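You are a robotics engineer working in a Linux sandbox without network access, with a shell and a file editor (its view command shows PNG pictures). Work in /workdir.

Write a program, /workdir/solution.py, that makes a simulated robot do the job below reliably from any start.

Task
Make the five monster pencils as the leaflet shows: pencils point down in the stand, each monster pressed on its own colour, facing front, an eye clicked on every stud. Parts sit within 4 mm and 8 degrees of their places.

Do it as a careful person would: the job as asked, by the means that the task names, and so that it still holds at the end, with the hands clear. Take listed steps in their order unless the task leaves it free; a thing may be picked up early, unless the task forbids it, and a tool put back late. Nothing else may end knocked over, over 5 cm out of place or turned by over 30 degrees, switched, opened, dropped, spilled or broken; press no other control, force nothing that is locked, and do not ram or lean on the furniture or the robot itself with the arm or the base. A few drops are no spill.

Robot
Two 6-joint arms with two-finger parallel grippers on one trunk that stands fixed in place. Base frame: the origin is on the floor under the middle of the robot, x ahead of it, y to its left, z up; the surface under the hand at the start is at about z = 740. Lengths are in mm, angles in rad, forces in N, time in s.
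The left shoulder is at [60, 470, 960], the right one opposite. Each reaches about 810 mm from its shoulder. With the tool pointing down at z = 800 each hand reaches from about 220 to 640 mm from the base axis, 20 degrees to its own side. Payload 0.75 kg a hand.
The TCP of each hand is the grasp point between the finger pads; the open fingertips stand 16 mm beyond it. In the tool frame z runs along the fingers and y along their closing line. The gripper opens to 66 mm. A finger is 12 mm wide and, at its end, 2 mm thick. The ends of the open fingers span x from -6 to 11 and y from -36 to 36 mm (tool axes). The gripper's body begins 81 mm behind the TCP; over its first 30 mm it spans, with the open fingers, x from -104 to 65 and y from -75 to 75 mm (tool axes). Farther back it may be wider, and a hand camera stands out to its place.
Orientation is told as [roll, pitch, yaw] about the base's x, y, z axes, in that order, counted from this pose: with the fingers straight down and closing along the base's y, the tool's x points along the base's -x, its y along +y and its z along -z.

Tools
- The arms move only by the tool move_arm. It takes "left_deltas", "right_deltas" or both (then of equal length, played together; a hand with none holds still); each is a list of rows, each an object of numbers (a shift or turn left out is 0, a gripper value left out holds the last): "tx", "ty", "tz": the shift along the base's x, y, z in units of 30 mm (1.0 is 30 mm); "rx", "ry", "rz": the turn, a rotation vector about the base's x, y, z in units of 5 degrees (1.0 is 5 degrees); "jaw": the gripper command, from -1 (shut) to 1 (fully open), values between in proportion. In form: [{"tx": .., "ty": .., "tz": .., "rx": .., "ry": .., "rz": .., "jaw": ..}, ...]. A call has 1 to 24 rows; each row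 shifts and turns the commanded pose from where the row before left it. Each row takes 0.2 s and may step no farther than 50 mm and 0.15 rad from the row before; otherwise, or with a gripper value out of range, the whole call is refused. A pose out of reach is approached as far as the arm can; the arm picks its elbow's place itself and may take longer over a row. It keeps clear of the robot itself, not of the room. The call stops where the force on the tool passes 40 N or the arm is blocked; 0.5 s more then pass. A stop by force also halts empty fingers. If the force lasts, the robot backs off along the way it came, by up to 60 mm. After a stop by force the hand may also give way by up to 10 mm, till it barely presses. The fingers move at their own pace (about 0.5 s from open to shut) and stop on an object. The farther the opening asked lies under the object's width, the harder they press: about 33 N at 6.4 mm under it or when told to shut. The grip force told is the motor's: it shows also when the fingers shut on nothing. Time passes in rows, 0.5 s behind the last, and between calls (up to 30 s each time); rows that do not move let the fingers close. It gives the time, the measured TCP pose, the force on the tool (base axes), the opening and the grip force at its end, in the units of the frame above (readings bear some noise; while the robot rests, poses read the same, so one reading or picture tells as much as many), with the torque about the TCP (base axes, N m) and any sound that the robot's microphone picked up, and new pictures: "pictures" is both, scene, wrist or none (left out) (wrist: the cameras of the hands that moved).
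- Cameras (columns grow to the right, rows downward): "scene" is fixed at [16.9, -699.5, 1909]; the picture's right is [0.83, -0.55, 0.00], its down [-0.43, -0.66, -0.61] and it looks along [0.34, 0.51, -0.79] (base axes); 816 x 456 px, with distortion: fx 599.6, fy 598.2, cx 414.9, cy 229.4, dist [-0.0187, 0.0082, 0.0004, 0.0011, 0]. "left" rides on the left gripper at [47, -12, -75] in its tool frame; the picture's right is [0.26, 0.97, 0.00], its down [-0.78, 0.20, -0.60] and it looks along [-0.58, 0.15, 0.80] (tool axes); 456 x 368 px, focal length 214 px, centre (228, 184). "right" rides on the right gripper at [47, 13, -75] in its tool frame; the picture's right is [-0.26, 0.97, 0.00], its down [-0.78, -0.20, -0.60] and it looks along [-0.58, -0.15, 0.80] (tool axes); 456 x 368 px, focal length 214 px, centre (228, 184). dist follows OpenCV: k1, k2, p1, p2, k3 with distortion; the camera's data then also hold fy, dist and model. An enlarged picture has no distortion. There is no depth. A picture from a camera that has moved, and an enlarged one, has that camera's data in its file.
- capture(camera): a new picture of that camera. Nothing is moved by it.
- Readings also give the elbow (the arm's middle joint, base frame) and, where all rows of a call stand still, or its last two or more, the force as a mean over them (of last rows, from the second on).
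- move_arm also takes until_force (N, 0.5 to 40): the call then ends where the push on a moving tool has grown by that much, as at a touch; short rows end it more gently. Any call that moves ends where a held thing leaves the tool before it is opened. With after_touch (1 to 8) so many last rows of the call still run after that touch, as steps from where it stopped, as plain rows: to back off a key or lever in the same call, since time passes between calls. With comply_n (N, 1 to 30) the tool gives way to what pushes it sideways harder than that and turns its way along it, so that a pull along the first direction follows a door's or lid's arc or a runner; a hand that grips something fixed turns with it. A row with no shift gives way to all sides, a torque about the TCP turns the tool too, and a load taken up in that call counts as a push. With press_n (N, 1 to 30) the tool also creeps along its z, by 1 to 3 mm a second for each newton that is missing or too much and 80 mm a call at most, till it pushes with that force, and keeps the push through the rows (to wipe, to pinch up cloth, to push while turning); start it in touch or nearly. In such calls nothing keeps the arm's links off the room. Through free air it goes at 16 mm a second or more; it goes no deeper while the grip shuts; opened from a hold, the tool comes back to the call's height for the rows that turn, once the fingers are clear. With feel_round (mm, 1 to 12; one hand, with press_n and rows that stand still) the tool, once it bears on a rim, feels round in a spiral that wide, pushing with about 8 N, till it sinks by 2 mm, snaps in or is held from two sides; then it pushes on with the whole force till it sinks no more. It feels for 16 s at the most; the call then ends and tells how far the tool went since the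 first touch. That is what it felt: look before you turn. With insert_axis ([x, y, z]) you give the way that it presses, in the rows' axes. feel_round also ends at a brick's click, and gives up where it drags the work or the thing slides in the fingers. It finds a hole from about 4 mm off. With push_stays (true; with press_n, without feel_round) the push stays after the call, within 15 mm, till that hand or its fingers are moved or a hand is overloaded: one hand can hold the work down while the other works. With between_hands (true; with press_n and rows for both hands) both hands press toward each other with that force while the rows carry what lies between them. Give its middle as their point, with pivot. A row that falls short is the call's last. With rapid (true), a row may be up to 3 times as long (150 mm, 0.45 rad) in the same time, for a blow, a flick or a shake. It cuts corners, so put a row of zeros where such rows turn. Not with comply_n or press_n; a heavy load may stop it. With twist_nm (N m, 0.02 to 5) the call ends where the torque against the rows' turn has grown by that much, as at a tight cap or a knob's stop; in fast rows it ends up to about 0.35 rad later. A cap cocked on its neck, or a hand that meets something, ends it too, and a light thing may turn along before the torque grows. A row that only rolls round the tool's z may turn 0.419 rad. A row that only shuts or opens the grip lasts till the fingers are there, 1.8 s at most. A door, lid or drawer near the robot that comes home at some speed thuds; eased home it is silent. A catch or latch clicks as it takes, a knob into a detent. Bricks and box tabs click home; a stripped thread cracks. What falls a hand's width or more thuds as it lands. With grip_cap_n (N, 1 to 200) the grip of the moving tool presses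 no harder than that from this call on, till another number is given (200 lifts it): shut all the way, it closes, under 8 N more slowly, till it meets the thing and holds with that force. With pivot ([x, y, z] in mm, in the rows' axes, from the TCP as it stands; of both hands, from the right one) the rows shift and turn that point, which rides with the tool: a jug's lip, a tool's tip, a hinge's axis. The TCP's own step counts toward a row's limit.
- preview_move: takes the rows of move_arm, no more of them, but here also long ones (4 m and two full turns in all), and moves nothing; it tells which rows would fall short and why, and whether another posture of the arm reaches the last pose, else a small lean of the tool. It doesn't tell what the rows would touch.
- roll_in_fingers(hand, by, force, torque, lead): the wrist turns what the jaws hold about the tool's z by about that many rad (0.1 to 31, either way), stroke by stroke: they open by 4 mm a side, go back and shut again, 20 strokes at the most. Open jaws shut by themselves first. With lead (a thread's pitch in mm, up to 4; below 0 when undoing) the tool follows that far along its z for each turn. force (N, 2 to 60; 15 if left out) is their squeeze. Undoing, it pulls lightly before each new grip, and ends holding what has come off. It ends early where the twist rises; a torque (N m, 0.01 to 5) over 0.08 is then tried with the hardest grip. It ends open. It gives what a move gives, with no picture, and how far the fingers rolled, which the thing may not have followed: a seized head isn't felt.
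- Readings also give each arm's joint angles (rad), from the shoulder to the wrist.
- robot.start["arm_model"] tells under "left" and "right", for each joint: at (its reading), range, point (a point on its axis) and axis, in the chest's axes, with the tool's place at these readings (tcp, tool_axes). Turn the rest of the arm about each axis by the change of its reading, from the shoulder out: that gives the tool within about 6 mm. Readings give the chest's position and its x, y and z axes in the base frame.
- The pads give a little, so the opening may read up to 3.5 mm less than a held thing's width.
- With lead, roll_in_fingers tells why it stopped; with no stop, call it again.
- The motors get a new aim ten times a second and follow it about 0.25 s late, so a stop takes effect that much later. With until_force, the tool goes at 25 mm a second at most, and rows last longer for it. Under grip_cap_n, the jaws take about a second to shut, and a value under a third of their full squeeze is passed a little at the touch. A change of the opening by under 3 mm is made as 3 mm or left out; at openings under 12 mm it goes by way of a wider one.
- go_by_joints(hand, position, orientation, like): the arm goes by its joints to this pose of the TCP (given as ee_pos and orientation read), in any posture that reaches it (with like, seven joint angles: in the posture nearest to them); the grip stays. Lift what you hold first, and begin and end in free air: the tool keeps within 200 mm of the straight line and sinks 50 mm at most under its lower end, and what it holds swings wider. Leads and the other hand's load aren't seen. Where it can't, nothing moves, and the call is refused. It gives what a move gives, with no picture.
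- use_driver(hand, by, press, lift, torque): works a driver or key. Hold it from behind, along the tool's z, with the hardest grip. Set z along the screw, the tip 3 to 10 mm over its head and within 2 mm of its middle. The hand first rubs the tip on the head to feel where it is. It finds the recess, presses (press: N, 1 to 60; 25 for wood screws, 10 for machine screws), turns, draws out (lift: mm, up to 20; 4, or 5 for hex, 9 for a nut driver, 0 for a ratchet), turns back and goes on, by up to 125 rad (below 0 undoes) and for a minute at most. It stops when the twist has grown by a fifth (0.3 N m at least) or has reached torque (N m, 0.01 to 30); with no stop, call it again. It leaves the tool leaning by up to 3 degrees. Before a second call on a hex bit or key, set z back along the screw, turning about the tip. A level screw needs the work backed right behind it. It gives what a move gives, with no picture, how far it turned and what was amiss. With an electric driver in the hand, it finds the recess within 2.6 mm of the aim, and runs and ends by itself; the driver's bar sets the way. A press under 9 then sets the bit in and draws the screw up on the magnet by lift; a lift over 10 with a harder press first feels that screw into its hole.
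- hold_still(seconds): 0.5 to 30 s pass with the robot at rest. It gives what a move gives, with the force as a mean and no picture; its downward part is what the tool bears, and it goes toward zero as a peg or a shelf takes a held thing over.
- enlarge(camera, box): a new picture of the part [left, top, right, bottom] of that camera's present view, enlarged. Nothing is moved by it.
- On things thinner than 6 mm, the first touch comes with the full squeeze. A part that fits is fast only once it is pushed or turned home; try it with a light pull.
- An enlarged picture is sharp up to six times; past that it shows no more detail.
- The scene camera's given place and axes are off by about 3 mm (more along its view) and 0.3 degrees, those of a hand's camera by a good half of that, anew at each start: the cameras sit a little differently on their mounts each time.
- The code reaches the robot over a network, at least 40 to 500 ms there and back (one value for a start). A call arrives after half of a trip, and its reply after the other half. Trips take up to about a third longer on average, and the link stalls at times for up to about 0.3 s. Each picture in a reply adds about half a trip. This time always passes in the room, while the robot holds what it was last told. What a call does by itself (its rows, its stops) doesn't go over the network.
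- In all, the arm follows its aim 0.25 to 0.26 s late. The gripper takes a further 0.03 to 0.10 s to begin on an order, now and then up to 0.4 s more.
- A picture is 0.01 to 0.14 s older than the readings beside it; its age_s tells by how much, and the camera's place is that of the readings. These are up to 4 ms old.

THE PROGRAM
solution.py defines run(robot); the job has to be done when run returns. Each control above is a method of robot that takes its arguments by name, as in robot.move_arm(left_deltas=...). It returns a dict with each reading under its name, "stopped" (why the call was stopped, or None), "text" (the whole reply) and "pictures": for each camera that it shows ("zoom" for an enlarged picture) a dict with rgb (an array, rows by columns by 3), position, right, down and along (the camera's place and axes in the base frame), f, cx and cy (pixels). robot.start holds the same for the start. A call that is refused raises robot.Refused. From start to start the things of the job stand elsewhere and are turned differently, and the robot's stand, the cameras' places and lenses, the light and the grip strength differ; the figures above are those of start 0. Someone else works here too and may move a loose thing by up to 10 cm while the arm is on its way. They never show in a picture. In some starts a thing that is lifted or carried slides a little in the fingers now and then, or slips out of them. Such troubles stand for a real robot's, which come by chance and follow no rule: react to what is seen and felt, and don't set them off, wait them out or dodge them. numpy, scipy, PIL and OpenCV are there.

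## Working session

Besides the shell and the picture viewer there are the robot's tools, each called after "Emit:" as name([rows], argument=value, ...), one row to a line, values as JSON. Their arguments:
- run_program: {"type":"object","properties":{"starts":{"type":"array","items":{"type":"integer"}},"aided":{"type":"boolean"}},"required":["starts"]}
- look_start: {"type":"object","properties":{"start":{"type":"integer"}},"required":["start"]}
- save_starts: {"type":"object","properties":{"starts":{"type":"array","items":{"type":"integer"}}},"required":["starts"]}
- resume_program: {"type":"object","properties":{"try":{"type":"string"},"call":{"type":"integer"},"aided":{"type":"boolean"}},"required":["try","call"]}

Start 0 reads:
time: 0.0
left_ee_pos: [310.3, 170.3, 1089.8]
left_orientation: [0.007, 0.009, -0.002]
left_force: [-0.7, 0.3, 0.5]
left_torque: [0.0, 0.0, -0.01]
left_finger_gap: 65.9
left_grasp_force: 0.0
left_joint angles: [0.874, 0.12, 0.0, 1.321, 0.002, 1.712, 0.873]
left_elbow: [120.9, 397.0, 1251.1]
right_ee_pos: [332.2, -121.8, 982.5]
right_orientation: [-0.01, 0.009, 0.0]
right_force: [0.6, -0.3, -0.1]
right_torque: [-0.01, -0.02, 0.01]
right_finger_gap: 65.9
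right_grasp_force: 0.1
right_joint angles: [0.908, 0.311, 0.0, 1.412, 0.0, 1.433, 0.906]
right_elbow: [151.0, -353.1, 1227.9]
chest position: [0.0, 0.1, 960.1]
chest axes: [[1.0, 0.0, 0.0], [0.0, 1.0, 0.0], [0.0, 0.0, 1.0]]
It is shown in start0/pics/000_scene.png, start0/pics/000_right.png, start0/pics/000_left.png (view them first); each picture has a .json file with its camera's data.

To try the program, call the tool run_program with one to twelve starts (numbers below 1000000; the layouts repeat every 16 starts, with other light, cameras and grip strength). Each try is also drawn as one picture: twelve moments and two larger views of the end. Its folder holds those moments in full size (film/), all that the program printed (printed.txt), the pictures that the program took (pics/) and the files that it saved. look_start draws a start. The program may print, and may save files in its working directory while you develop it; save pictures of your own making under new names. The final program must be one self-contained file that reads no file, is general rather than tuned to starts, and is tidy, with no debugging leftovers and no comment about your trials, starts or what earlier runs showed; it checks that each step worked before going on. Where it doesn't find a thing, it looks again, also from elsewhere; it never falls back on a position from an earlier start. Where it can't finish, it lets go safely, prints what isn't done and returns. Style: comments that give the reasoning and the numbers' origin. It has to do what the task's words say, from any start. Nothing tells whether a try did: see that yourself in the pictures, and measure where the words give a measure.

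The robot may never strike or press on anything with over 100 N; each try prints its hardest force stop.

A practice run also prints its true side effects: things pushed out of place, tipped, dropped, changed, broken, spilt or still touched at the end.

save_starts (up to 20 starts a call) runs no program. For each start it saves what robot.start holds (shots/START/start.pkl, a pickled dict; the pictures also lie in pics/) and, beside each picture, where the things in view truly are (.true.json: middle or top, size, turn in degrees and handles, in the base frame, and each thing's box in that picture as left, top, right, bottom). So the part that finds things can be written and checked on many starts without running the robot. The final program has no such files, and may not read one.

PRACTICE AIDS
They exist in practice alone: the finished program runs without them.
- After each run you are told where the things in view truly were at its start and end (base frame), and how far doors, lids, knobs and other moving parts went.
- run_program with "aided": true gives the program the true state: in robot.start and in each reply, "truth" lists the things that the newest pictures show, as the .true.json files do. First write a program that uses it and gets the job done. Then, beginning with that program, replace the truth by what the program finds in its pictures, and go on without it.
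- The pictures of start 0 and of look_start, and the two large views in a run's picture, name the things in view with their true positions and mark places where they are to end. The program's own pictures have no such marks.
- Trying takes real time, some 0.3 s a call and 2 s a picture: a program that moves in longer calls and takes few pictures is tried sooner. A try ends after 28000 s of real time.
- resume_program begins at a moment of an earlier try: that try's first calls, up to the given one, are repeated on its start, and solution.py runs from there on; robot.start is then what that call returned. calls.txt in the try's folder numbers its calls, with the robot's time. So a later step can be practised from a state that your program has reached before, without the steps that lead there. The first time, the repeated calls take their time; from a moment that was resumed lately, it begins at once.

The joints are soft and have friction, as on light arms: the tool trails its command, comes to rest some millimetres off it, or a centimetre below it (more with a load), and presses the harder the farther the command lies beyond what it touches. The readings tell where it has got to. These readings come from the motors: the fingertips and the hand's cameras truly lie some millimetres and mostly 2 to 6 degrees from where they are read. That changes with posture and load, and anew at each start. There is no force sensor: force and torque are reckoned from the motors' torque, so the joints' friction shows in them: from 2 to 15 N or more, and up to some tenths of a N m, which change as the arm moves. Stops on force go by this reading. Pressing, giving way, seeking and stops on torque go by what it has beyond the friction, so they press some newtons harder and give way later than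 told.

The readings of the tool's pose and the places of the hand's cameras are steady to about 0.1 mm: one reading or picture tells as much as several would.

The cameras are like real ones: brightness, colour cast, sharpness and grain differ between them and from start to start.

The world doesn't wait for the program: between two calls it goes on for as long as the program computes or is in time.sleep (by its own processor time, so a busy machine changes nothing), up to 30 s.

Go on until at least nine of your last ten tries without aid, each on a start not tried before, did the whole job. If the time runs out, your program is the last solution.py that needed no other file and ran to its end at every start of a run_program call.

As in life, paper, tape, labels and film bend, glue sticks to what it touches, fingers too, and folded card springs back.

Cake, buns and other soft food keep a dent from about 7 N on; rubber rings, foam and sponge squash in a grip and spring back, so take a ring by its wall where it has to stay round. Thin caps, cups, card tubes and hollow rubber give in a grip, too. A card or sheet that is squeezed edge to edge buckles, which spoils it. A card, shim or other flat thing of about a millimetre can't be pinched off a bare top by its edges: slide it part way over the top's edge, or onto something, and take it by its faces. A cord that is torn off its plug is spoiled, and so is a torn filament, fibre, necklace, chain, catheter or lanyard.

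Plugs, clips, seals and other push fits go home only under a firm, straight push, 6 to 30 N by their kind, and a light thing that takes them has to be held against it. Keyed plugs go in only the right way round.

```bash
cd /workdir; ls -laR . | head -50; cat start0/pics/*.json; nproc; free -g; python3 -c "import sys,numpy,scipy,cv2;print(sys.version,numpy.__version__,scipy.__version__,cv2.__version__)"
```

```text
.:
total 16
drwxr-xr-x  4 agent agent 4096 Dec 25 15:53 .
drwxr-xr-x 22 root  root  4096 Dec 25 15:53 ..
drwxr-xr-x  2 agent agent 4096 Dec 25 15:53 pics
drwxr-xr-x  3 agent agent 4096 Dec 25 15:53 start0

./pics:
total 8
drwxr-xr-x 2 agent agent 4096 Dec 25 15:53 .
drwxr-xr-x 4 agent agent 4096 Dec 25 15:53 ..

./start0:
total 12
drwxr-xr-x 3 agent agent 4096 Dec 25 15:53 .
drwxr-xr-x 4 agent agent 4096 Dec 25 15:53 ..
drwxr-xr-x 2 agent agent 4096 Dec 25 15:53 pics

./start0/pics:
total 1004
drwxr-xr-x 2 agent agent   4096 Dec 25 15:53 .
drwxr-xr-x 3 agent agent   4096 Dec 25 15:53 ..
-rw-r--r-- 1 agent agent    194 Jan  1  1970 000_left.json
-rw-r--r-- 1 agent agent 216923 Jan  1  1970 000_left.png
-rw-r--r-- 1 agent agent    197 Jan  1  1970 000_right.json
-rw-r--r-- 1 agent agent 267084 Jan  1  1970 000_right.png
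-rw-r--r-- 1 agent agent    274 Jan  1  1970 000_scene.json
-rw-r--r-- 1 agent agent 518631 Jan  1  1970 000_scene.png
{"position": [264.2, 155.8, 1165.9], "right": [-0.2549, 0.9669, 0.0096], "down": [0.7816, 0.2002, 0.5908], "along": [0.5693, 0.1581, -0.8067], "f": 214.5, "cx": 228.0, "cy": 184.0, "age_s": 0.1}{"position": [285.2, -108.5, 1058.8], "right": [0.2547, 0.9669, -0.0128], "down": [0.7812, -0.1979, 0.5921], "along": [0.57, -0.1608, -0.8057], "f": 214.5, "cx": 228.0, "cy": 184.0, "age_s": 0.102}{"position": [16.9, -699.5, 1909.0], "right": [0.8346, -0.5509, 0.0], "down": [-0.4344, -0.6582, -0.6149], "along": [0.3387, 0.5132, -0.7886], "f": 599.6, "cx": 414.9, "cy": 229.4, "fy": 598.2, "dist": [-0.0187, 0.0082, 0.0004, 0.0011, 0], "model": "radial", "age_s": 0.119}2
               total        used        free      shared  buff/cache   available
Mem:               3           0           3           0           0           3
Swap:              0           0           0
3.13.15 (main, Aug  5 2026, 12:25:43) [GCC 15.3.0] 2.3.5 1.16.1 4.12.0
```

View /workdir/start0/pics/000_scene.png

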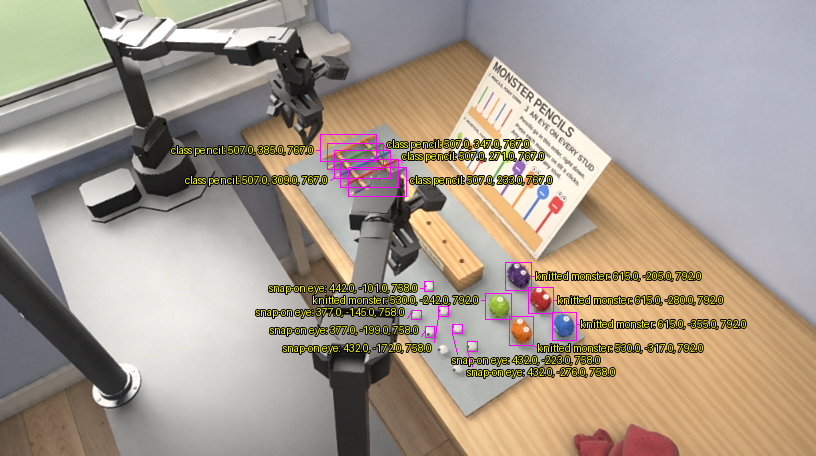

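View /workdir/start0/pics/000_right.png

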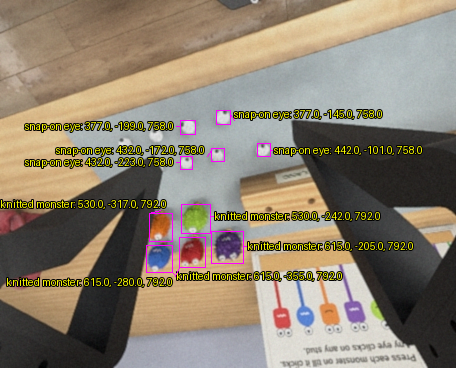

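View /workdir/start0/pics/000_left.png

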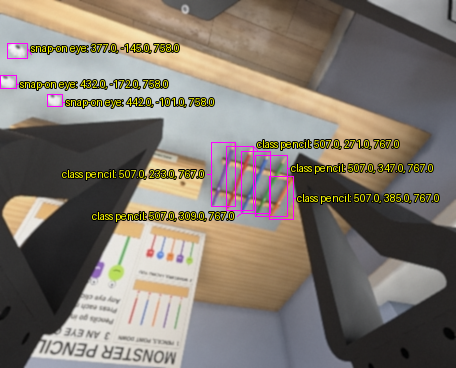

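Emit:
save_starts(starts=[0,1,2,3,4,5,6,7,8,9,10,11,12,13,14,15])

```text
shots/0: start.pkl, pics/000_scene.true.json, pics/000_right.true.json, pics/000_left.true.json
shots/1: start.pkl, pics/000_scene.true.json, pics/000_right.true.json, pics/000_left.true.json
shots/2: start.pkl, pics/000_scene.true.json, pics/000_right.true.json, pics/000_left.true.json
shots/3: start.pkl, pics/000_scene.true.json, pics/000_right.true.json, pics/000_left.true.json
shots/4: start.pkl, pics/000_scene.true.json, pics/000_right.true.json, pics/000_left.true.json
shots/5: start.pkl, pics/000_scene.true.json, pics/000_right.true.json, pics/000_left.true.json
shots/6: start.pkl, pics/000_scene.true.json, pics/000_right.true.json, pics/000_left.true.json
shots/7: start.pkl, pics/000_scene.true.json, pics/000_right.true.json, pics/000_left.true.json
shots/8: start.pkl, pics/000_scene.true.json, pics/000_right.true.json, pics/000_left.true.json
shots/9: start.pkl, pics/000_scene.true.json, pics/000_right.true.json, pics/000_left.true.json
shots/10: start.pkl, pics/000_scene.true.json, pics/000_right.true.json, pics/000_left.true.json
shots/11: start.pkl, pics/000_scene.true.json, pics/000_right.true.json, pics/000_left.true.json
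shots/12: start.pkl, pics/000_scene.true.json, pics/000_right.true.json, pics/000_left.true.json
shots/13: start.pkl, pics/000_scene.true.json, pics/000_right.true.json, pics/000_left.true.json
shots/14: start.pkl, pics/000_scene.true.json, pics/000_right.true.json, pics/000_left.true.json
shots/15: start.pkl, pics/000_scene.true.json, pics/000_right.true.json, pics/000_left.true.json
```

```bash
cd /workdir; ls shots/0 shots/0/pics; cat shots/0/pics/000_scene.true.json; echo; python3 -c "
import pickle
s=pickle.load(open('shots/0/start.pkl','rb'))
for k,v in s.items():
    if k=='pictures':
        for c,p in v.items(): print(c,{a:(b if a!='rgb' else b.shape) for a,b in p.items()})
    else: print(k,':',v)
"
```

```text
shots/0:
pics
start.pkl

shots/0/pics:
000_left.json
000_left.png
000_left.true.json
000_right.json
000_right.png
000_right.true.json
000_scene.json
000_scene.png
000_scene.true.json
{"time_s": 0.0, "things": [{"name": "class pencil", "centre": [507.0, 347.0, 767.0], "size": [8.0, 7.0, 175.0], "yaw": -90.0, "tilt": 90, "foot_top_z": [763.0, 770.0], "box": [327, 143, 383, 169]}, {"name": "class pencil", "centre": [507.0, 233.0, 767.0], "size": [8.0, 7.0, 175.0], "yaw": -90.0, "tilt": 90, "foot_top_z": [763.0, 770.0], "box": [348, 167, 406, 196]}, {"name": "class pencil", "centre": [507.0, 385.0, 767.0], "size": [8.0, 7.0, 175.0], "yaw": -90.0, "tilt": 90, "foot_top_z": [763.0, 770.0], "box": [320, 134, 376, 161]}, {"name": "class pencil", "centre": [507.0, 309.0, 767.0], "size": [8.0, 7.0, 175.0], "yaw": -90.0, "tilt": 90, "foot_top_z": [763.0, 770.0], "box": [334, 150, 390, 178]}, {"name": "class pencil", "centre": [507.0, 271.0, 767.0], "size": [8.0, 7.0, 175.0], "yaw": -90.0, "tilt": 90, "foot_top_z": [763.0, 770.0], "box": [340, 159, 398, 187]}, {"name":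 "knitted monster", "centre": [530.0, -242.0, 792.0], "size": [45.0, 39.0, 54.0], "yaw": -81.0, "tilt": 0, "foot_top_z": [765.0, 819.0], "box": [485, 293, 511, 319]}, {"name": "snap-on eye", "centre": [442.0, -101.0, 758.0], "size": [19.0, 21.0, 19.0], "yaw": -98.0, "tilt": 0, "foot_top_z": [749.0, 768.0], "box": [424, 281, 433, 291]}, {"name": "knitted monster", "centre": [615.0, -205.0, 792.0], "size": [45.0, 32.0, 54.0], "yaw": -90.0, "tilt": 0, "foot_top_z": [765.0, 819.0], "box": [505, 262, 531, 290]}, {"name": "snap-on eye", "centre": [432.0, -172.0, 758.0], "size": [19.0, 21.0, 19.0], "yaw": -107.0, "tilt": 0, "foot_top_z": [749.0, 768.0], "box": [438, 306, 448, 316]}, {"name": "snap-on eye", "centre": [432.0, -223.0, 758.0], "size": [19.0, 21.0, 19.0], "yaw": -126.0, "tilt": 0, "foot_top_z": [749.0, 768.0], "box": [452, 324, 462, 333]}, {"name": "knitted monster", "centre": [530.0, -317.0, 792.0], "size": [46.0, 32.0, 54.0], "yaw": -93.0, "tilt": 0, "foot_top_z": [765.0, 819.0], "box": [509, 316, 533, 345]}, {"name": "snap-on eye", "centre": [432.0, -276.0, 758.0], "size": [19.0, 21.0, 19.0], "yaw": -97.0, "tilt": 0, "foot_top_z": [749.0, 768.0], "box": [467, 341, 477, 351]}, {"name": "snap-on eye", "centre": [377.0, -145.0, 758.0], "size": [19.0, 21.0, 19.0], "yaw": -126.0, "tilt": 0, "foot_top_z": [749.0, 768.0], "box": [411, 310, 421, 319]}, {"name": "knitted monster", "centre": [615.0, -355.0, 792.0], "size": [45.0, 39.0, 54.0], "yaw": -104.0, "tilt": 0, "foot_top_z": [765.0, 819.0], "box": [552, 312, 576, 340]}, {"name": "snap-on eye", "centre": [377.0, -199.0, 758.0], "size": [19.0, 21.0, 19.0], "yaw": -50.0, "tilt": 0, "foot_top_z": [749.0, 768.0], "box": [425, 326, 434, 337]}, {"name": "knitted monster", "centre": [615.0, -280.0, 792.0], "size": [46.0, 32.0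, 55.0], "yaw": -85.0, "tilt": 0, "foot_top_z": [765.0, 819.0], "box": [528, 287, 553, 313]}]}
stopped : None
text : time: 0.0
left_ee_pos: [310.3, 170.3, 1089.8]
left_orientation: [0.007, 0.009, -0.002]
left_force: [-0.7, 0.3, 0.5]
left_torque: [0.0, 0.0, -0.01]
left_finger_gap: 65.9
left_grasp_force: 0.0
left_joint angles: [0.874, 0.12, 0.0, 1.321, 0.002, 1.712, 0.873]
left_elbow: [120.9, 397.0, 1251.1]
right_ee_pos: [332.2, -121.8, 982.5]
right_orientation: [-0.01, 0.009, 0.0]
right_force: [0.6, -0.3, -0.1]
right_torque: [-0.01, -0.02, 0.01]
right_finger_gap: 65.9
right_grasp_force: 0.1
right_joint angles: [0.908, 0.311, 0.0, 1.412, 0.0, 1.433, 0.906]
right_elbow: [151.0, -353.1, 1227.9]
chest position: [0.0, 0.1, 960.1]
chest axes: [[1.0, 0.0, 0.0], [0.0, 1.0, 0.0], [0.0, 0.0, 1.0]]
time : 0.0
left_ee_pos : [310.3, 170.3, 1089.8]
left_orientation : [0.007, 0.009, -0.002]
left_force : [-0.7, 0.3, 0.5]
left_torque : [0.0, 0.0, -0.01]
left_finger_gap : 65.9
left_grasp_force : 0.0
left_joint angles : [0.874, 0.12, 0.0, 1.321, 0.002, 1.712, 0.873]
left_elbow : [120.9, 397.0, 1251.1]
right_ee_pos : [332.2, -121.8, 982.5]
right_orientation : [-0.01, 0.009, 0.0]
right_force : [0.6, -0.3, -0.1]
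right_torque : [-0.01, -0.02, 0.01]
right_finger_gap : 65.9
right_grasp_force : 0.1
right_joint angles : [0.908, 0.311, 0.0, 1.412, 0.0, 1.433, 0.906]
right_elbow : [151.0, -353.1, 1227.9]
chest position : [0.0, 0.1, 960.1]
chest axes : [[1.0, 0.0, 0.0], [0.0, 1.0, 0.0], [0.0, 0.0, 1.0]]
scene {'position': array([  16.9, -699.5, 1909. ]), 'right': array([ 0.8346, -0.5509,  0.    ]), 'down': array([-0.4344, -0.6582, -0.6149]), 'along': array([ 0.3387,  0.5132, -0.7886]), 'f': 599.6, 'cx': 414.9, 'cy': 229.4, 'fy': 598.2, 'dist': array([-0.0187,  0.0082,  0.0004,  0.0011,  0.    ]), 'model': 'radial', 'age_s': 0.119, 'rgb': (456, 816, 3)}
right {'position': array([ 285.2, -108.5, 1058.8]), 'right': array([ 0.2547,  0.9669, -0.0128]), 'down': array([ 0.7812, -0.1979,  0.5921]), 'along': array([ 0.57  , -0.1608, -0.8057]), 'f': 214.5, 'cx': 228.0, 'cy': 184.0, 'age_s': 0.102, 'rgb': (368, 456, 3)}
left {'position': array([ 264.2,  155.8, 1165.9]), 'right': array([-0.2549,  0.9669,  0.0096]), 'down': array([0.7816, 0.2002, 0.5908]), 'along': array([ 0.5693,  0.1581, -0.8067]), 'f': 214.5, 'cx': 228.0, 'cy': 184.0, 'age_s': 0.1, 'rgb': (368, 456, 3)}
arm_model : {'left': {'at': [0.87406, 0.1206, 0.0, 1.32052, 0.00227, 1.71252, 0.87179], 'range': [[-3.05433, 3.05433], [-1.81514, 1.22173], [0.0, 0.0], [0.03491, 3.10669], [-3.05433, 3.05433], [-1.8326, 2.19911], [-3.05433, 3.05433]], 'point': [[60.0, 470.0, -48.1], [60.0, 470.0, 0.0], [60.0, 470.0, 0.0], [121.1, 397.0, 290.7], [248.4, 244.9, 316.5], [312.0, 168.8, 329.4], [311.0, 169.6, 224.7]], 'axis': [[0.0, 0.0, -1.0], [0.767, 0.6417, 0.0], [0.0, 0.0, 0.0], [0.767, 0.6417, 0.0], [-0.6363, 0.7605, -0.1293], [0.7672, 0.6414, -0.0023], [0.0095, -0.0077, 0.9999]], 'slides': [False, False, False, False, False, False, False], 'tcp':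 [310.2, 170.3, 129.7], 'tool_axes': [[-1.0, 0.0018, 0.0087], [0.0018, 1.0, 0.0077], [-0.0087, 0.0077, -0.9999]]}, 'right': {'at': [0.90722, 0.3098, 0.0, 1.41232, 0.00017, 1.43361, 0.906], 'range': [[-3.05433, 3.05433], [-1.81514, 1.22173], [0.0, 0.0], [0.03491, 3.10669], [-3.05433, 3.05433], [-1.8326, 2.19911], [-3.05433, 3.05433]], 'point': [[60.0, -470.0, -48.0], [60.0, -470.0, 0.0], [60.0, -470.0, 0.0], [151.3, -353.3, 267.6], [273.1, -197.5, 237.4], [334.0, -119.6, 222.3], [333.0, -120.8, 117.6]], 'axis': [[0.0, 0.0, 1.0], [-0.7878, 0.616, 0.0], [0.0, 0.0, 0.0], [-0.7878, 0.616, 0.0], [0.6089, 0.7788, -0.1508], [-0.7877, 0.616, 0.0001], [-0.0088, -0.011, -0.9999]], 'slides': [False, False, False, False, False, False, False], 'tcp': [332.3, -121.8, 22.6], 'tool_axes': [[-1.0, -0.0003, 0.008], [-0.0004, 0.9999, -0.011], [-0.008, -0.011, -0.9999]]}}
```

```bash
cd /workdir; python3 -c "
import cv2,numpy as np
ims=[cv2.imread(f'shots/{i}/pics/000_scene.png') for i in range(16)]
print([i.shape for i in ims])
for k in range(4):
    a=ims[4*k:4*k+4]
    cv2.imwrite(f'/tmp/m{k}.png',np.vstack([np.hstack(a[:2]),np.hstack(a[2:])]))
"
```

```text
[(456, 816, 3), (456, 816, 3), (456, 816, 3), (456, 816, 3), (456, 816, 3), (456, 816, 3), (456, 816, 3), (456, 816, 3), (456, 816, 3), (456, 816, 3), (456, 816, 3), (456, 816, 3), (456, 816, 3), (456, 816, 3), (456, 816, 3), (456, 816, 3)]
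```

View /tmp/m0.png

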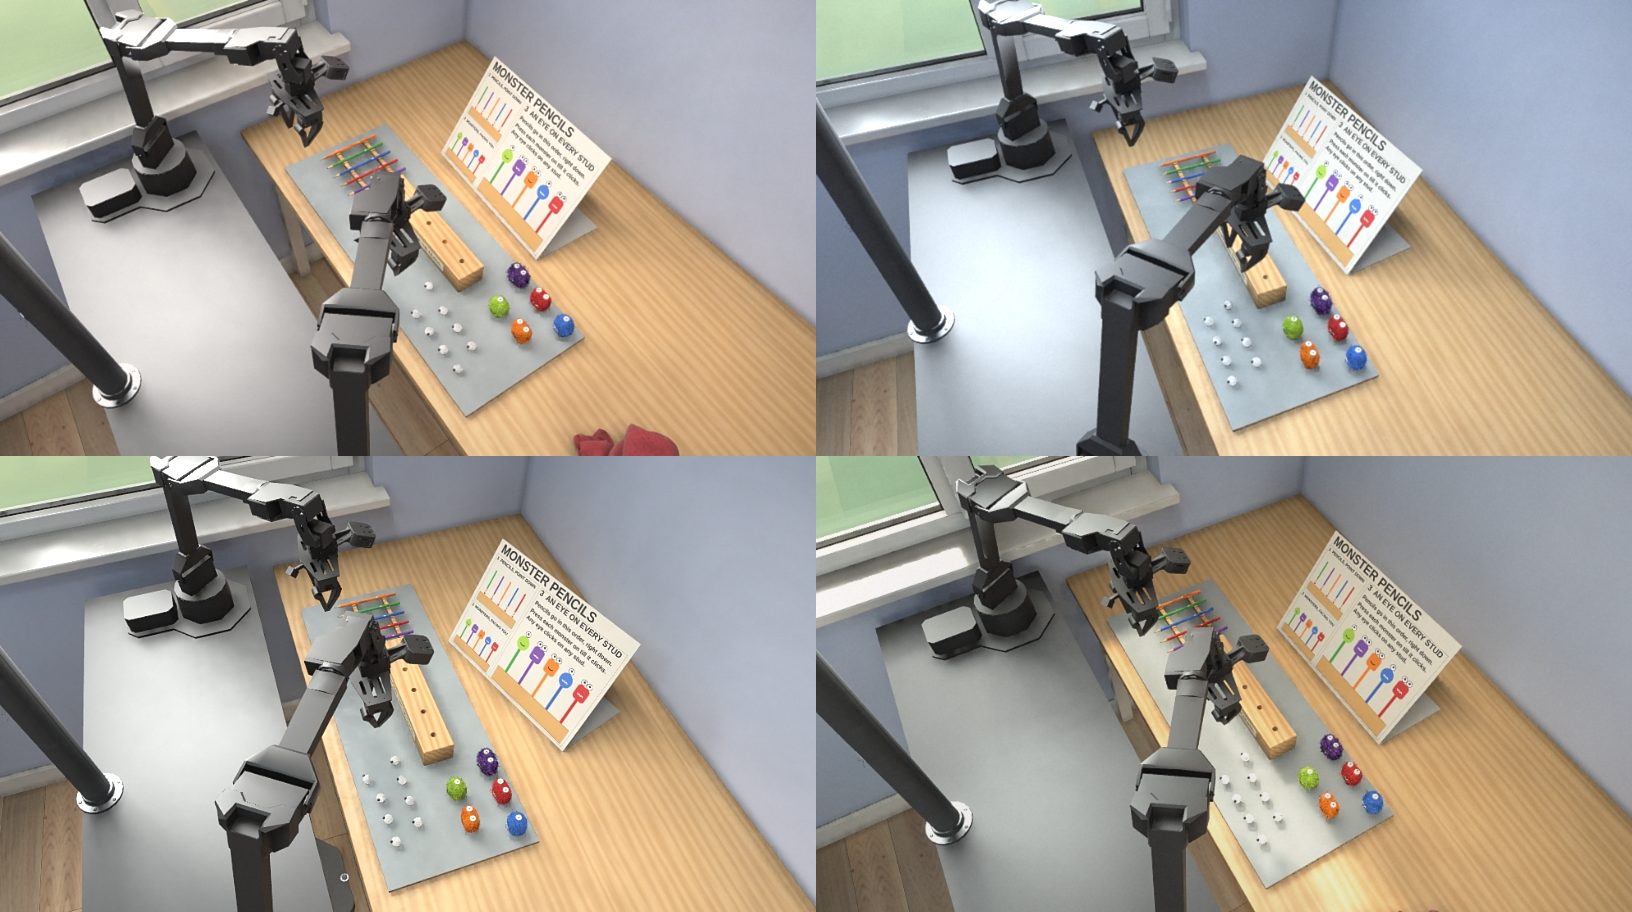

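View /tmp/m1.png

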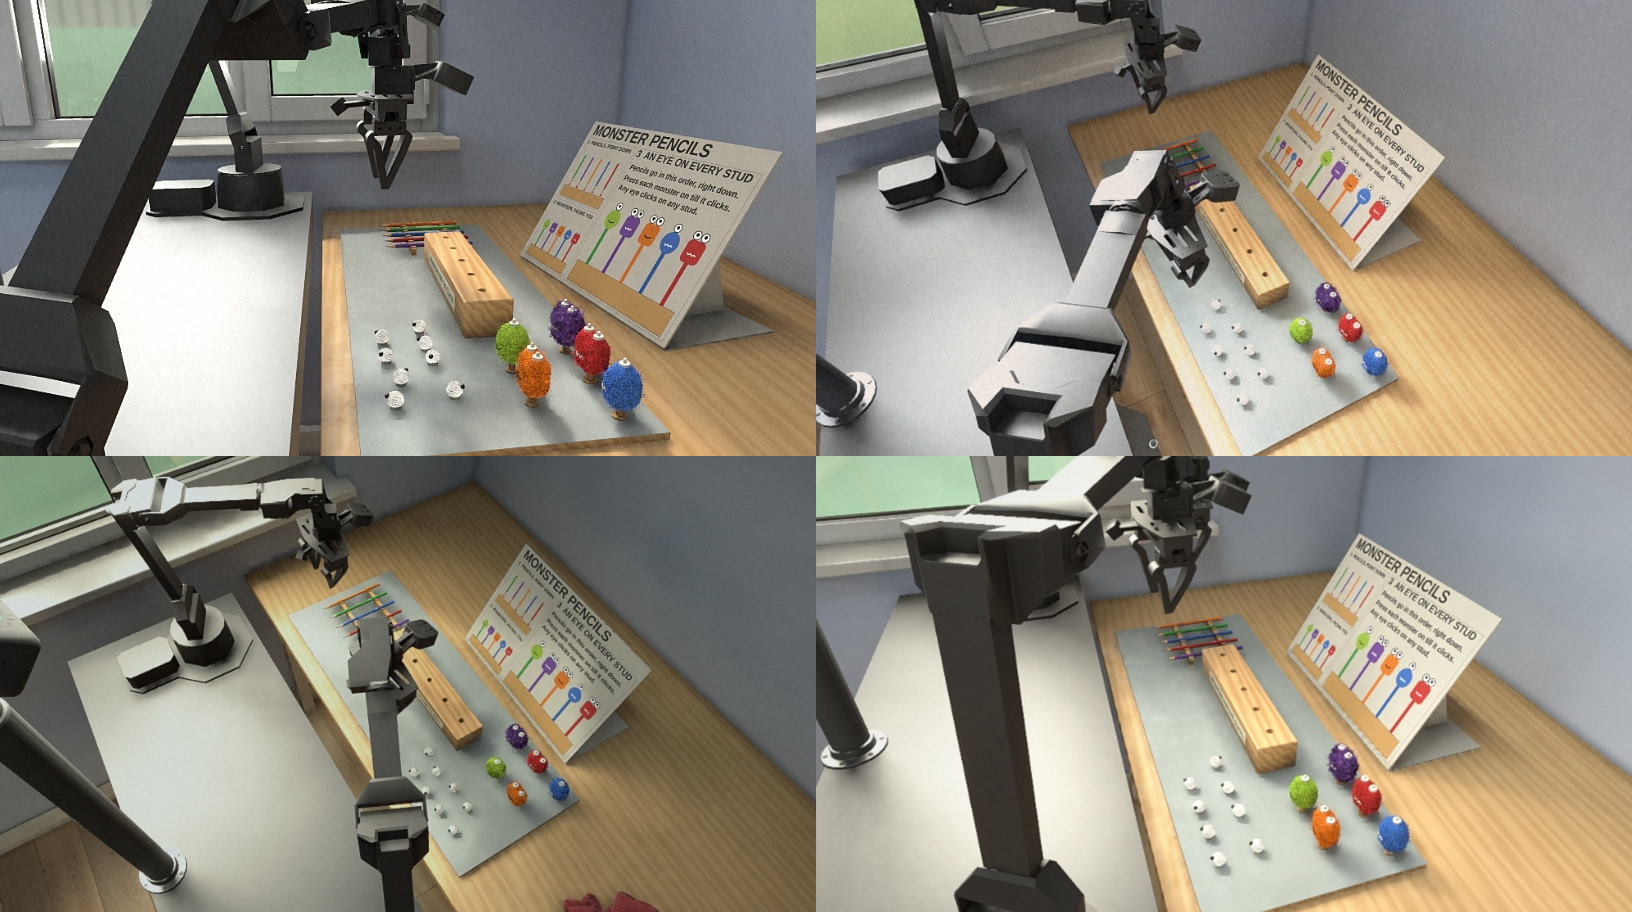

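View /tmp/m2.png

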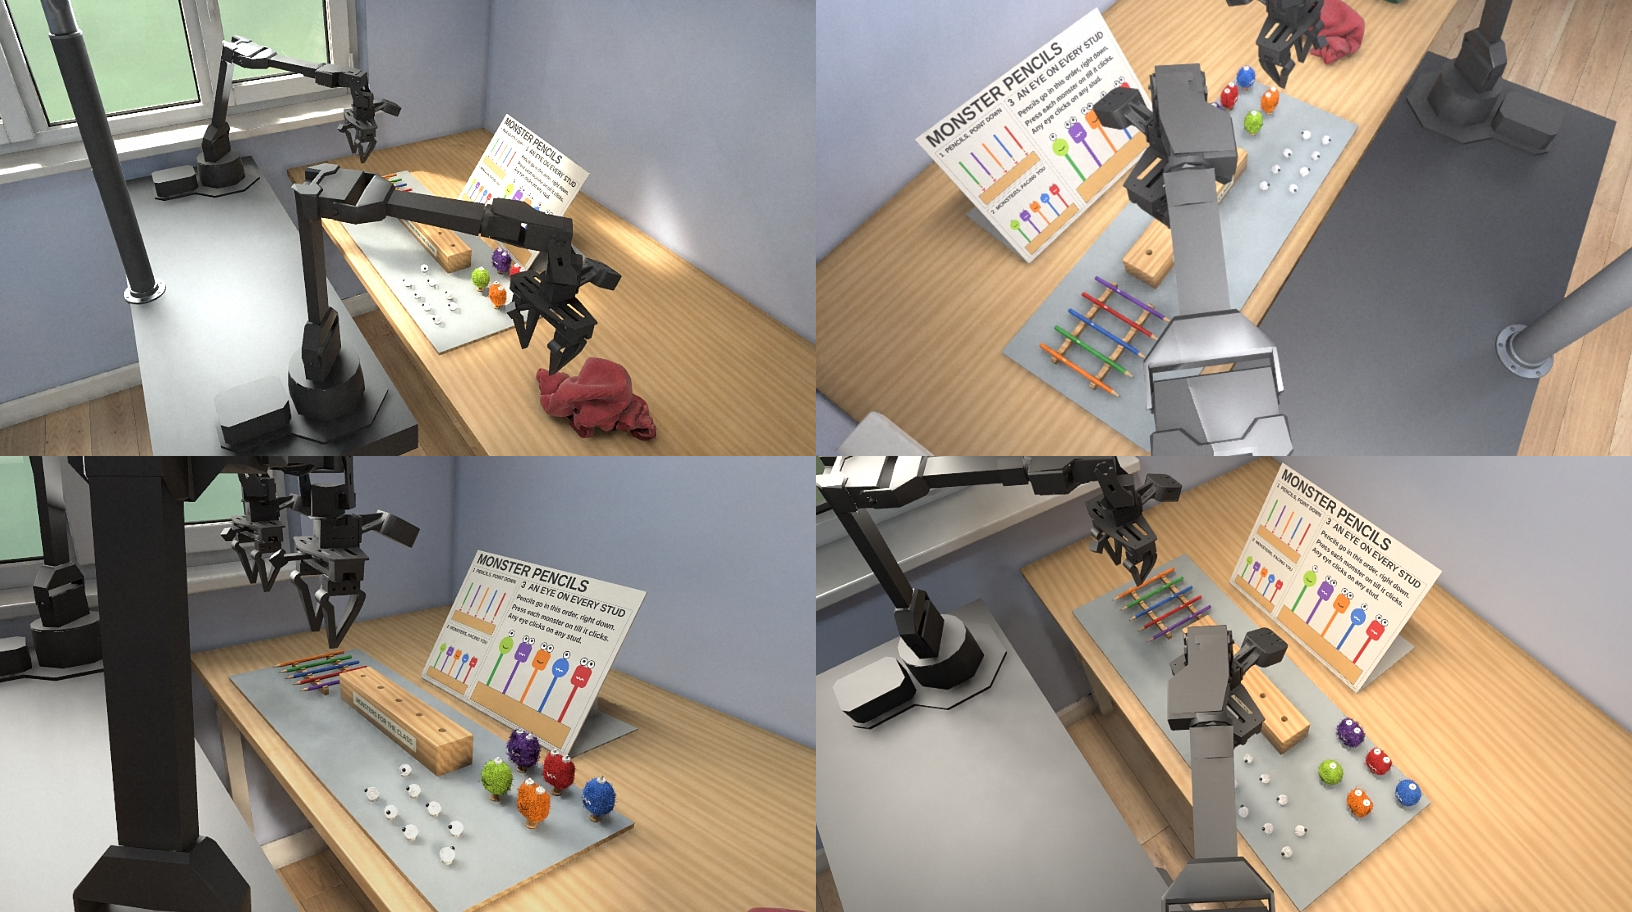

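View /tmp/m3.png

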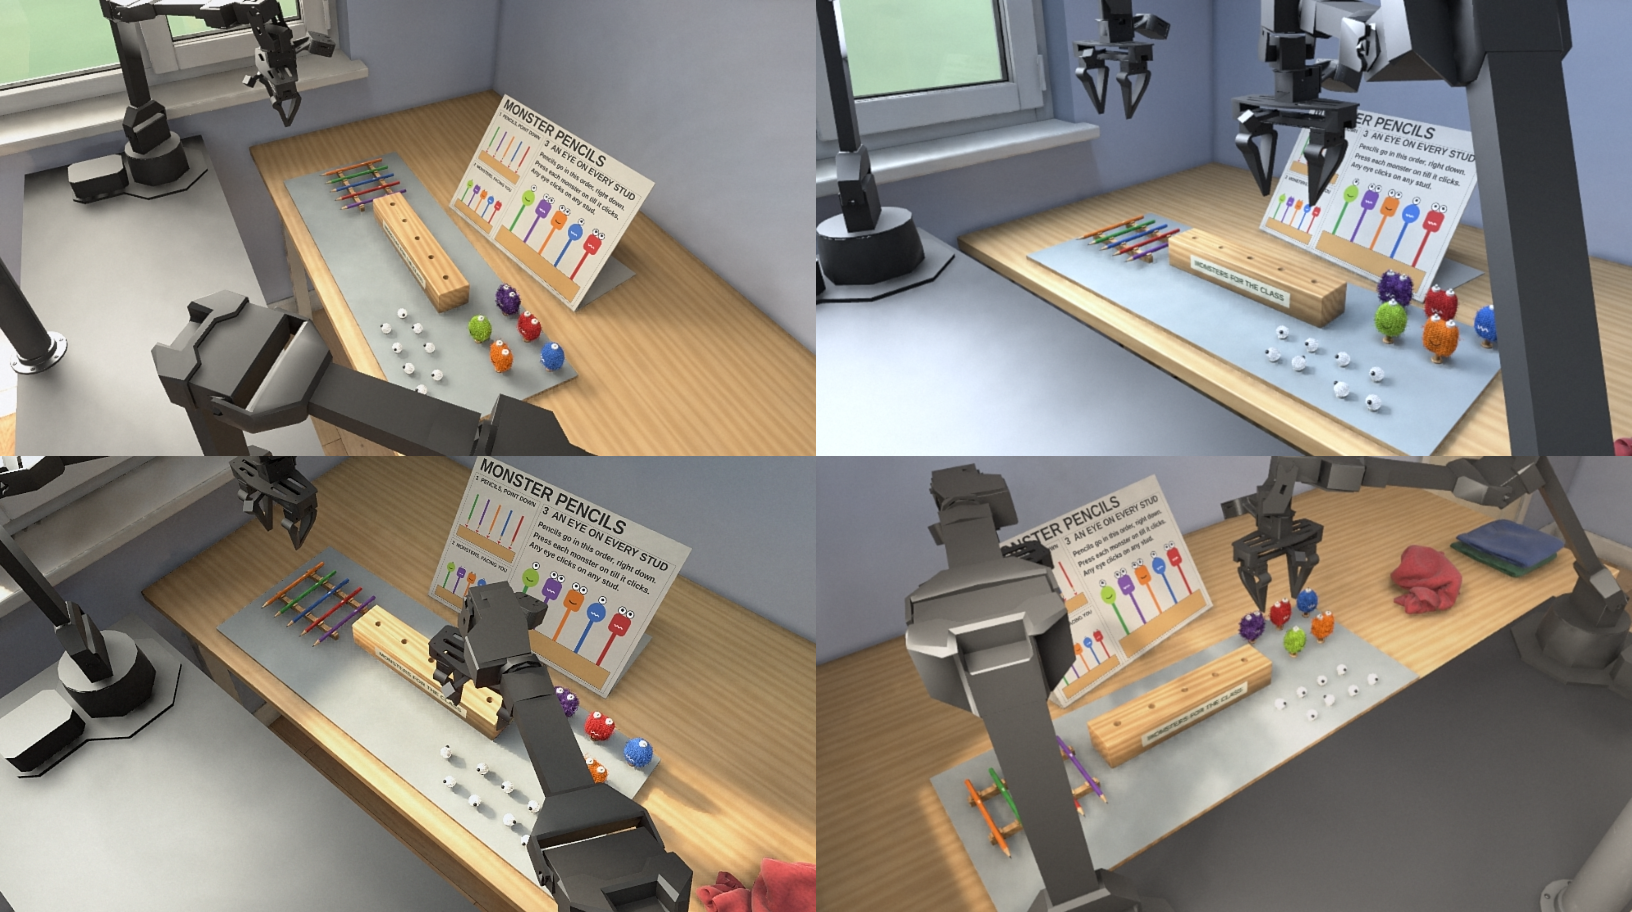

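```bash
cd /workdir; python3 -c "
import json,pickle
for i in range(16):
    T={}
    for c in ['scene','left','right']:
        for t in json.load(open(f'shots/{i}/pics/000_{c}.true.json'))['things']:
            T[(t['name'],tuple(t['centre']))]=t
    s=pickle.load(open(f'shots/{i}/start.pkl','rb'))
    print('---',i,s['left_ee_pos'],s['left_orientation'],s['right_ee_pos'],s['right_orientation'],s['chest position'],s['arm_model']['left']['point'][1],s['arm_model']['right']['point'][1], 'cam',s['pictures']['scene']['position'],s['pictures']['scene']['f'],s['pictures']['left']['f'],s['pictures']['right']['f'])
    for n in sorted(set(k[0] for k in T)):
        print('  ',n,[(*[int(x) for x in t['centre']],int(t['yaw'])) for k,t in sorted(T.items()) if k[0]==n])
"
```

```text
--- 0 [310.3, 170.3, 1089.8] [0.007, 0.009, -0.002] [332.2, -121.8, 982.5] [-0.01, 0.009, 0.0] [0.0, 0.1, 960.1] [60.0, 470.0, 0.0] [60.0, -470.0, 0.0] cam [  16.9 -699.5 1909. ] 599.6 214.5 214.5
   class pencil [(507, 233, 767, -90), (507, 271, 767, -90), (507, 309, 767, -90), (507, 347, 767, -90), (507, 385, 767, -90)]
   knitted monster [(530, -317, 792, -93), (530, -242, 792, -81), (615, -355, 792, -104), (615, -280, 792, -85), (615, -205, 792, -90)]
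   snap-on eye [(377, -199, 758, -50), (377, -145, 758, -126), (432, -276, 758, -97), (432, -223, 758, -126), (432, -172, 758, -107), (442, -101, 758, -98)]
--- 1 [260.9, 127.9, 1098.7] [0.011, 0.007, 0.0] [383.5, -167.1, 982.5] [-0.01, 0.009, 0.0] [-0.0, -0.0, 960.1] [60.0, 470.0, 0.0] [60.0, -470.0, 0.0] cam [  89.1 -857.6 1816.6] 599.6 214.5 214.5
   class pencil [(457, 233, 767, -90), (457, 271, 767, -90), (457, 309, 767, -90), (457, 347, 767, -90), (457, 385, 767, -90)]
   knitted monster [(480, -317, 792, -93), (480, -242, 792, -81), (565, -355, 792, -104), (565, -280, 792, -85), (565, -205, 792, -90)]
   snap-on eye [(327, -199, 758, -50), (327, -145, 758, -126), (382, -276, 758, -97), (382, -223, 758, -126), (382, -172, 758, -107), (382, -120, 758, -65)]
--- 2 [317.4, 157.7, 1081.1] [0.009, 0.007, 0.0] [333.3, -117.7, 1036.6] [-0.007, 0.007, 0.002] [0.1, -0.1, 960.2] [60.0, 470.0, 0.0] [60.0, -470.0, 0.0] cam [ 206.9 -737.9 1887.2] 599.6 214.5 214.5
   class pencil [(457, 283, 767, -90), (457, 321, 767, -90), (457, 359, 767, -90), (457, 397, 767, -90), (457, 435, 767, -90)]
   knitted monster [(480, -267, 792, -93), (480, -192, 792, -81), (565, -305, 792, -104), (565, -230, 792, -85), (565, -155, 792, -90)]
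   snap-on eye [(311, -95, 758, -150), (327, -149, 758, -50), (382, -226, 758, -97), (382, -173, 758, -126), (382, -122, 758, -107), (382, -70, 758, -65)]
--- 3 [271.1, 103.9, 1066.2] [0.011, 0.005, -0.002] [335.6, -110.6, 983.0] [-0.009, 0.009, 0.002] [0.0, 0.0, 960.1] [60.0, 470.0, 0.0] [60.0, -470.0, 0.0] cam [  38.9 -680.1 1942.4] 599.6 214.5 214.5
   class pencil [(457, 233, 767, -90), (457, 271, 767, -90), (457, 309, 767, -90), (457, 347, 767, -90), (457, 385, 767, -90)]
   knitted monster [(480, -317, 792, -93), (480, -242, 792, -81), (565, -355, 792, -104), (565, -280, 792, -85), (565, -205, 792, -90)]
   snap-on eye [(327, -199, 758, -50), (327, -145, 758, -126), (382, -276, 758, -97), (382, -223, 758, -126), (382, -172, 758, -107), (394, -118, 758, -151)]
--- 4 [324.0, 429.3, 1086.8] [0.0, 0.009, 0.0] [288.7, 24.0, 981.1] [-0.012, 0.005, 0.003] [0.0, 0.1, 960.0] [60.0, 470.0, 0.0] [60.0, -470.0, 0.0] cam [ 215.6 -724.2 1119.7] 591.6 214.5 214.5
   class pencil [(407, 383, 767, -90), (407, 421, 767, -90), (407, 459, 767, -90), (407, 497, 767, -90), (407, 535, 767, -90)]
   knitted monster [(430, -167, 792, -93), (430, -92, 792, -81), (515, -205, 792, -104), (515, -130, 792, -85), (515, -55, 792, -90)]
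   snap-on eye [(277, -49, 758, -50), (277, 5, 758, -126), (332, -22, 758, -107), (332, 30, 758, -65), (336, -62, 758, -25), (348, -141, 758, 70)]
--- 5 [439.0, 310.4, 1016.9] [0.005, 0.01, -0.002] [339.1, -97.3, 983.0] [-0.007, 0.007, 0.0] [-0.1, 0.0, 960.1] [60.0, 470.0, 0.0] [60.0, -470.0, 0.0] cam [ 204.1 -542.3 1593.7] 488.4 214.5 214.5
   class pencil [(507, 283, 767, -90), (507, 321, 767, -90), (507, 359, 767, -90), (507, 397, 767, -90), (507, 435, 767, -90)]
   knitted monster [(530, -267, 792, -93), (530, -192, 792, -81), (615, -305, 792, -104), (615, -230, 792, -85), (615, -155, 792, -90)]
   snap-on eye [(377, -149, 758, -50), (377, -95, 758, -126), (419, -56, 758, 112), (432, -226, 758, -97), (432, -173, 758, -126), (432, -122, 758, -107)]
--- 6 [339.0, 327.7, 1054.9] [0.004, 0.009, 0.0] [289.7, -11.5, 1049.6] [-0.012, 0.007, 0.002] [-0.1, 0.0, 960.0] [60.0, 470.0, 0.0] [60.0, -470.0, 0.0] cam [  23.6 -544.7 1977.9] 599.6 214.5 214.5
   class pencil [(457, 333, 767, -90), (457, 371, 767, -90), (457, 409, 767, -90), (457, 447, 767, -90), (457, 485, 767, -90)]
   knitted monster [(480, -217, 792, -93), (480, -142, 792, -81), (565, -255, 792, -104), (565, -180, 792, -85), (565, -105, 792, -90)]
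   snap-on eye [(327, -99, 758, -50), (327, -45, 758, -126), (371, -70, 758, 173), (382, -176, 758, -97), (382, -123, 758, -126), (382, -20, 758, -65)]
--- 7 [370.1, 195.2, 1020.9] [0.005, 0.009, -0.003] [263.2, -121.9, 1082.2] [-0.009, 0.005, 0.002] [-0.1, -0.1, 959.9] [60.0, 470.0, 0.0] [60.0, -470.0, 0.0] cam [ 139.1 -781.9 1374.7] 551.3 214.5 214.5
   class pencil [(407, 233, 767, -90), (407, 271, 767, -90), (407, 309, 767, -90), (407, 347, 767, -90), (407, 385, 767, -90)]
   knitted monster [(430, -317, 792, -93), (430, -242, 792, -81), (515, -355, 792, -104), (515, -280, 792, -85), (515, -205, 792, -90)]
   snap-on eye [(277, -199, 758, -50), (277, -145, 758, -126), (332, -223, 758, -126), (332, -172, 758, -107), (332, -108, 758, 106), (336, -296, 758, -109)]
--- 8 [386.6, 159.0, 982.5] [0.007, 0.01, 0.0] [332.9, -710.0, 1029.6] [0.023, 0.024, 0.002] [-0.1, -0.2, 960.1] [60.0, 470.0, 0.0] [60.0, -470.0, 0.0] cam [ -131.1 -1216.4  1671.3] 599.6 214.5 214.5
   class pencil [(507, 233, 767, -90), (507, 271, 767, -90), (507, 309, 767, -90), (507, 347, 767, -90), (507, 385, 767, -90)]
   knitted monster [(530, -317, 792, -93), (530, -242, 792, -81), (615, -280, 792, -85), (615, -205, 792, -90)]
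   snap-on eye [(377, -250, 758, -111), (377, -199, 758, -50), (377, -145, 758, -126), (432, -276, 758, -97), (432, -172, 758, -107), (443, -112, 758, -16), (445, -237, 758, -149)]
--- 9 [306.9, 178.2, 1087.5] [0.009, 0.007, 0.0] [321.3, -148.7, 1055.7] [-0.005, 0.007, 0.004] [-0.1, 0.2, 960.1] [60.0, 470.0, 0.0] [60.0, -470.0, 0.0] cam [  52.3  486.4 1664.4] 533.7 214.5 214.5
   class pencil [(407, 233, 767, -90), (407, 271, 767, -90), (407, 309, 767, -90), (407, 347, 767, -90), (407, 385, 767, -90)]
   knitted monster [(430, -317, 792, -93), (430, -242, 792, -81), (515, -355, 792, -104), (515, -280, 792, -85), (515, -205, 792, -90)]
   snap-on eye [(277, -199, 758, -50), (277, -145, 758, -126), (322, -292, 758, 113), (332, -223, 758, -126), (332, -172, 758, -107), (332, -120, 758, -65)]
--- 10 [361.5, 210.4, 1007.0] [0.009, 0.007, 0.0] [324.2, -142.6, 1023.1] [-0.007, 0.007, 0.004] [-0.1, -0.1, 959.9] [60.0, 470.0, 0.0] [60.0, -470.0, 0.0] cam [  45.3 -776.1 1246.8] 581.6 214.5 214.5
   class pencil [(507, 233, 767, -90), (507, 271, 767, -90), (507, 309, 767, -90), (507, 347, 767, -90), (507, 385, 767, -90)]
   knitted monster [(530, -317, 792, -93), (530, -242, 792, -81), (615, -355, 792, -104), (615, -280, 792, -85), (615, -205, 792, -90)]
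   snap-on eye [(377, -199, 758, -50), (377, -145, 758, -126), (432, -276, 758, -97), (432, -223, 758, -126), (432, -172, 758, -107), (451, -118, 758, -44)]
--- 11 [403.7, 288.2, 1041.2] [0.007, 0.007, 0.0] [350.6, -46.7, 1013.4] [-0.012, 0.009, 0.002] [-0.0, -0.1, 960.0] [60.0, 470.0, 0.0] [60.0, -470.0, 0.0] cam [ 149.9 -349.5 1689.1] 529.0 214.5 214.5
   class pencil [(507, 333, 767, -90), (507, 371, 767, -90), (507, 409, 767, -90), (507, 447, 767, -90), (507, 485, 767, -90)]
   knitted monster [(530, -217, 792, -93), (530, -142, 792, -81), (615, -255, 792, -104), (615, -180, 792, -85), (615, -105, 792, -90)]
   snap-on eye [(361, -98, 758, 159), (377, -45, 758, -126), (422, -188, 758, 51), (432, -123, 758, -126), (432, -72, 758, -107), (432, -20, 758, -65)]
--- 12 [309.1, 173.5, 1091.2] [0.009, 0.007, -0.002] [332.7, -710.3, 1015.6] [0.025, 0.028, 0.0] [-0.1, 0.0, 959.9] [60.0, 470.0, 0.0] [60.0, -470.0, 0.0] cam [ 102.5 -851.8 1659.8] 599.6 214.5 214.5
   class pencil [(507, 233, 767, -90), (507, 271, 767, -90), (507, 309, 767, -90), (507, 347, 767, -90), (507, 385, 767, -90)]
   knitted monster [(530, -317, 792, -93), (530, -242, 792, -81), (615, -355, 792, -104), (615, -280, 792, -85), (615, -205, 792, -90)]
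   snap-on eye [(377, -199, 758, -50), (377, -145, 758, -126), (417, -285, 758, -90), (422, -125, 758, -6), (432, -223, 758, -126), (432, -172, 758, -107)]
--- 13 [403.7, 306.5, 1055.7] [0.007, 0.009, 0.0] [344.3, -82.2, 1020.2] [-0.01, 0.007, 0.001] [-0.0, -0.1, 960.0] [60.0, 470.0, 0.0] [60.0, -470.0, 0.0] cam [-195.  -475.4 1234.4] 599.6 214.5 214.5
   class pencil [(507, 333, 767, -90), (507, 371, 767, -90), (507, 409, 767, -90), (507, 447, 767, -90), (507, 485, 767, -90)]
   knitted monster [(530, -217, 792, -93), (530, -142, 792, -81), (615, -255, 792, -104), (615, -180, 792, -85), (615, -105, 792, -90)]
   snap-on eye [(377, -45, 758, -126), (385, -85, 758, 86), (432, -176, 758, -97), (432, -123, 758, -126), (432, -72, 758, -107), (432, -20, 758, -65)]
--- 14 [376.1, 345.9, 1044.2] [0.005, 0.009, -0.002] [347.9, -63.4, 982.1] [-0.009, 0.007, 0.002] [-0.0, 0.0, 960.0] [60.0, 470.0, 0.0] [60.0, -470.0, 0.0] cam [ -32.6 -298.3 1663.5] 599.6 214.5 214.5
   class pencil [(457, 333, 767, -90), (457, 371, 767, -90), (457, 409, 767, -90), (457, 447, 767, -90), (457, 485, 767, -90)]
   knitted monster [(480, -217, 792, -93), (480, -142, 792, -81), (565, -255, 792, -104), (565, -180, 792, -85), (565, -105, 792, -90)]
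   snap-on eye [(327, -99, 758, -50), (327, -45, 758, -126), (367, -6, 758, 114), (382, -176, 758, -97), (382, -123, 758, -126), (382, -72, 758, -107)]
--- 15 [436.6, 371.8, 1031.8] [0.004, 0.013, 0.0] [353.4, -12.2, 980.3] [-0.016, 0.009, 0.002] [0.1, -0.0, 960.0] [60.0, 470.0, 0.0] [60.0, -470.0, 0.0] cam [-227.9  526.5 1493.9] 599.6 214.5 214.5
   class pencil [(407, 333, 767, -90), (407, 371, 767, -90), (407, 409, 767, -90), (407, 447, 767, -90), (407, 485, 767, -90)]
   knitted monster [(430, -217, 792, -93), (430, -142, 792, -81), (515, -255, 792, -104), (515, -180, 792, -85), (515, -105, 792, -90)]
   snap-on eye [(277, -45, 758, -126), (287, -96, 758, 123), (332, -176, 758, -97), (332, -123, 758, -126), (332, -72, 758, -107), (332, -20, 758, -65)]
```

Emit:
look_start(start=4)

```text
time: 0.0
left_ee_pos: [324.0, 429.3, 1086.8]
left_orientation: [0.0, 0.009, 0.0]
left_force: [0.1, -0.3, 0.3]
left_torque: [0.01, 0.05, 0.0]
left_finger_gap: 66.1
left_grasp_force: 0.0
left_joint angles: [0.152, -0.295, 0.0, 1.791, 0.002, 1.653, 0.152]
left_elbow: [29.9, 475.0, 1264.0]
right_ee_pos: [288.7, 24.0, 981.1]
right_orientation: [-0.012, 0.005, 0.003]
right_force: [0.2, -0.4, 0.6]
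right_torque: [-0.03, -0.02, 0.01]
right_finger_gap: 66.1
right_grasp_force: 0.0
right_joint angles: [1.138, 0.761, 0.0, 0.661, 0.0, 1.733, 1.133]
right_elbow: [164.9, -242.8, 1136.0]
chest position: [0.0, 0.1, 960.0]
chest axes: [[1.0, 0.0004, 0.0], [-0.0004, 1.0, 0.0], [0.0, 0.0, 1.0]]
pictures: runs/002_start4/pics/000_scene.png, runs/002_start4/pics/000_right.png, runs/002_start4/pics/000_left.png
```

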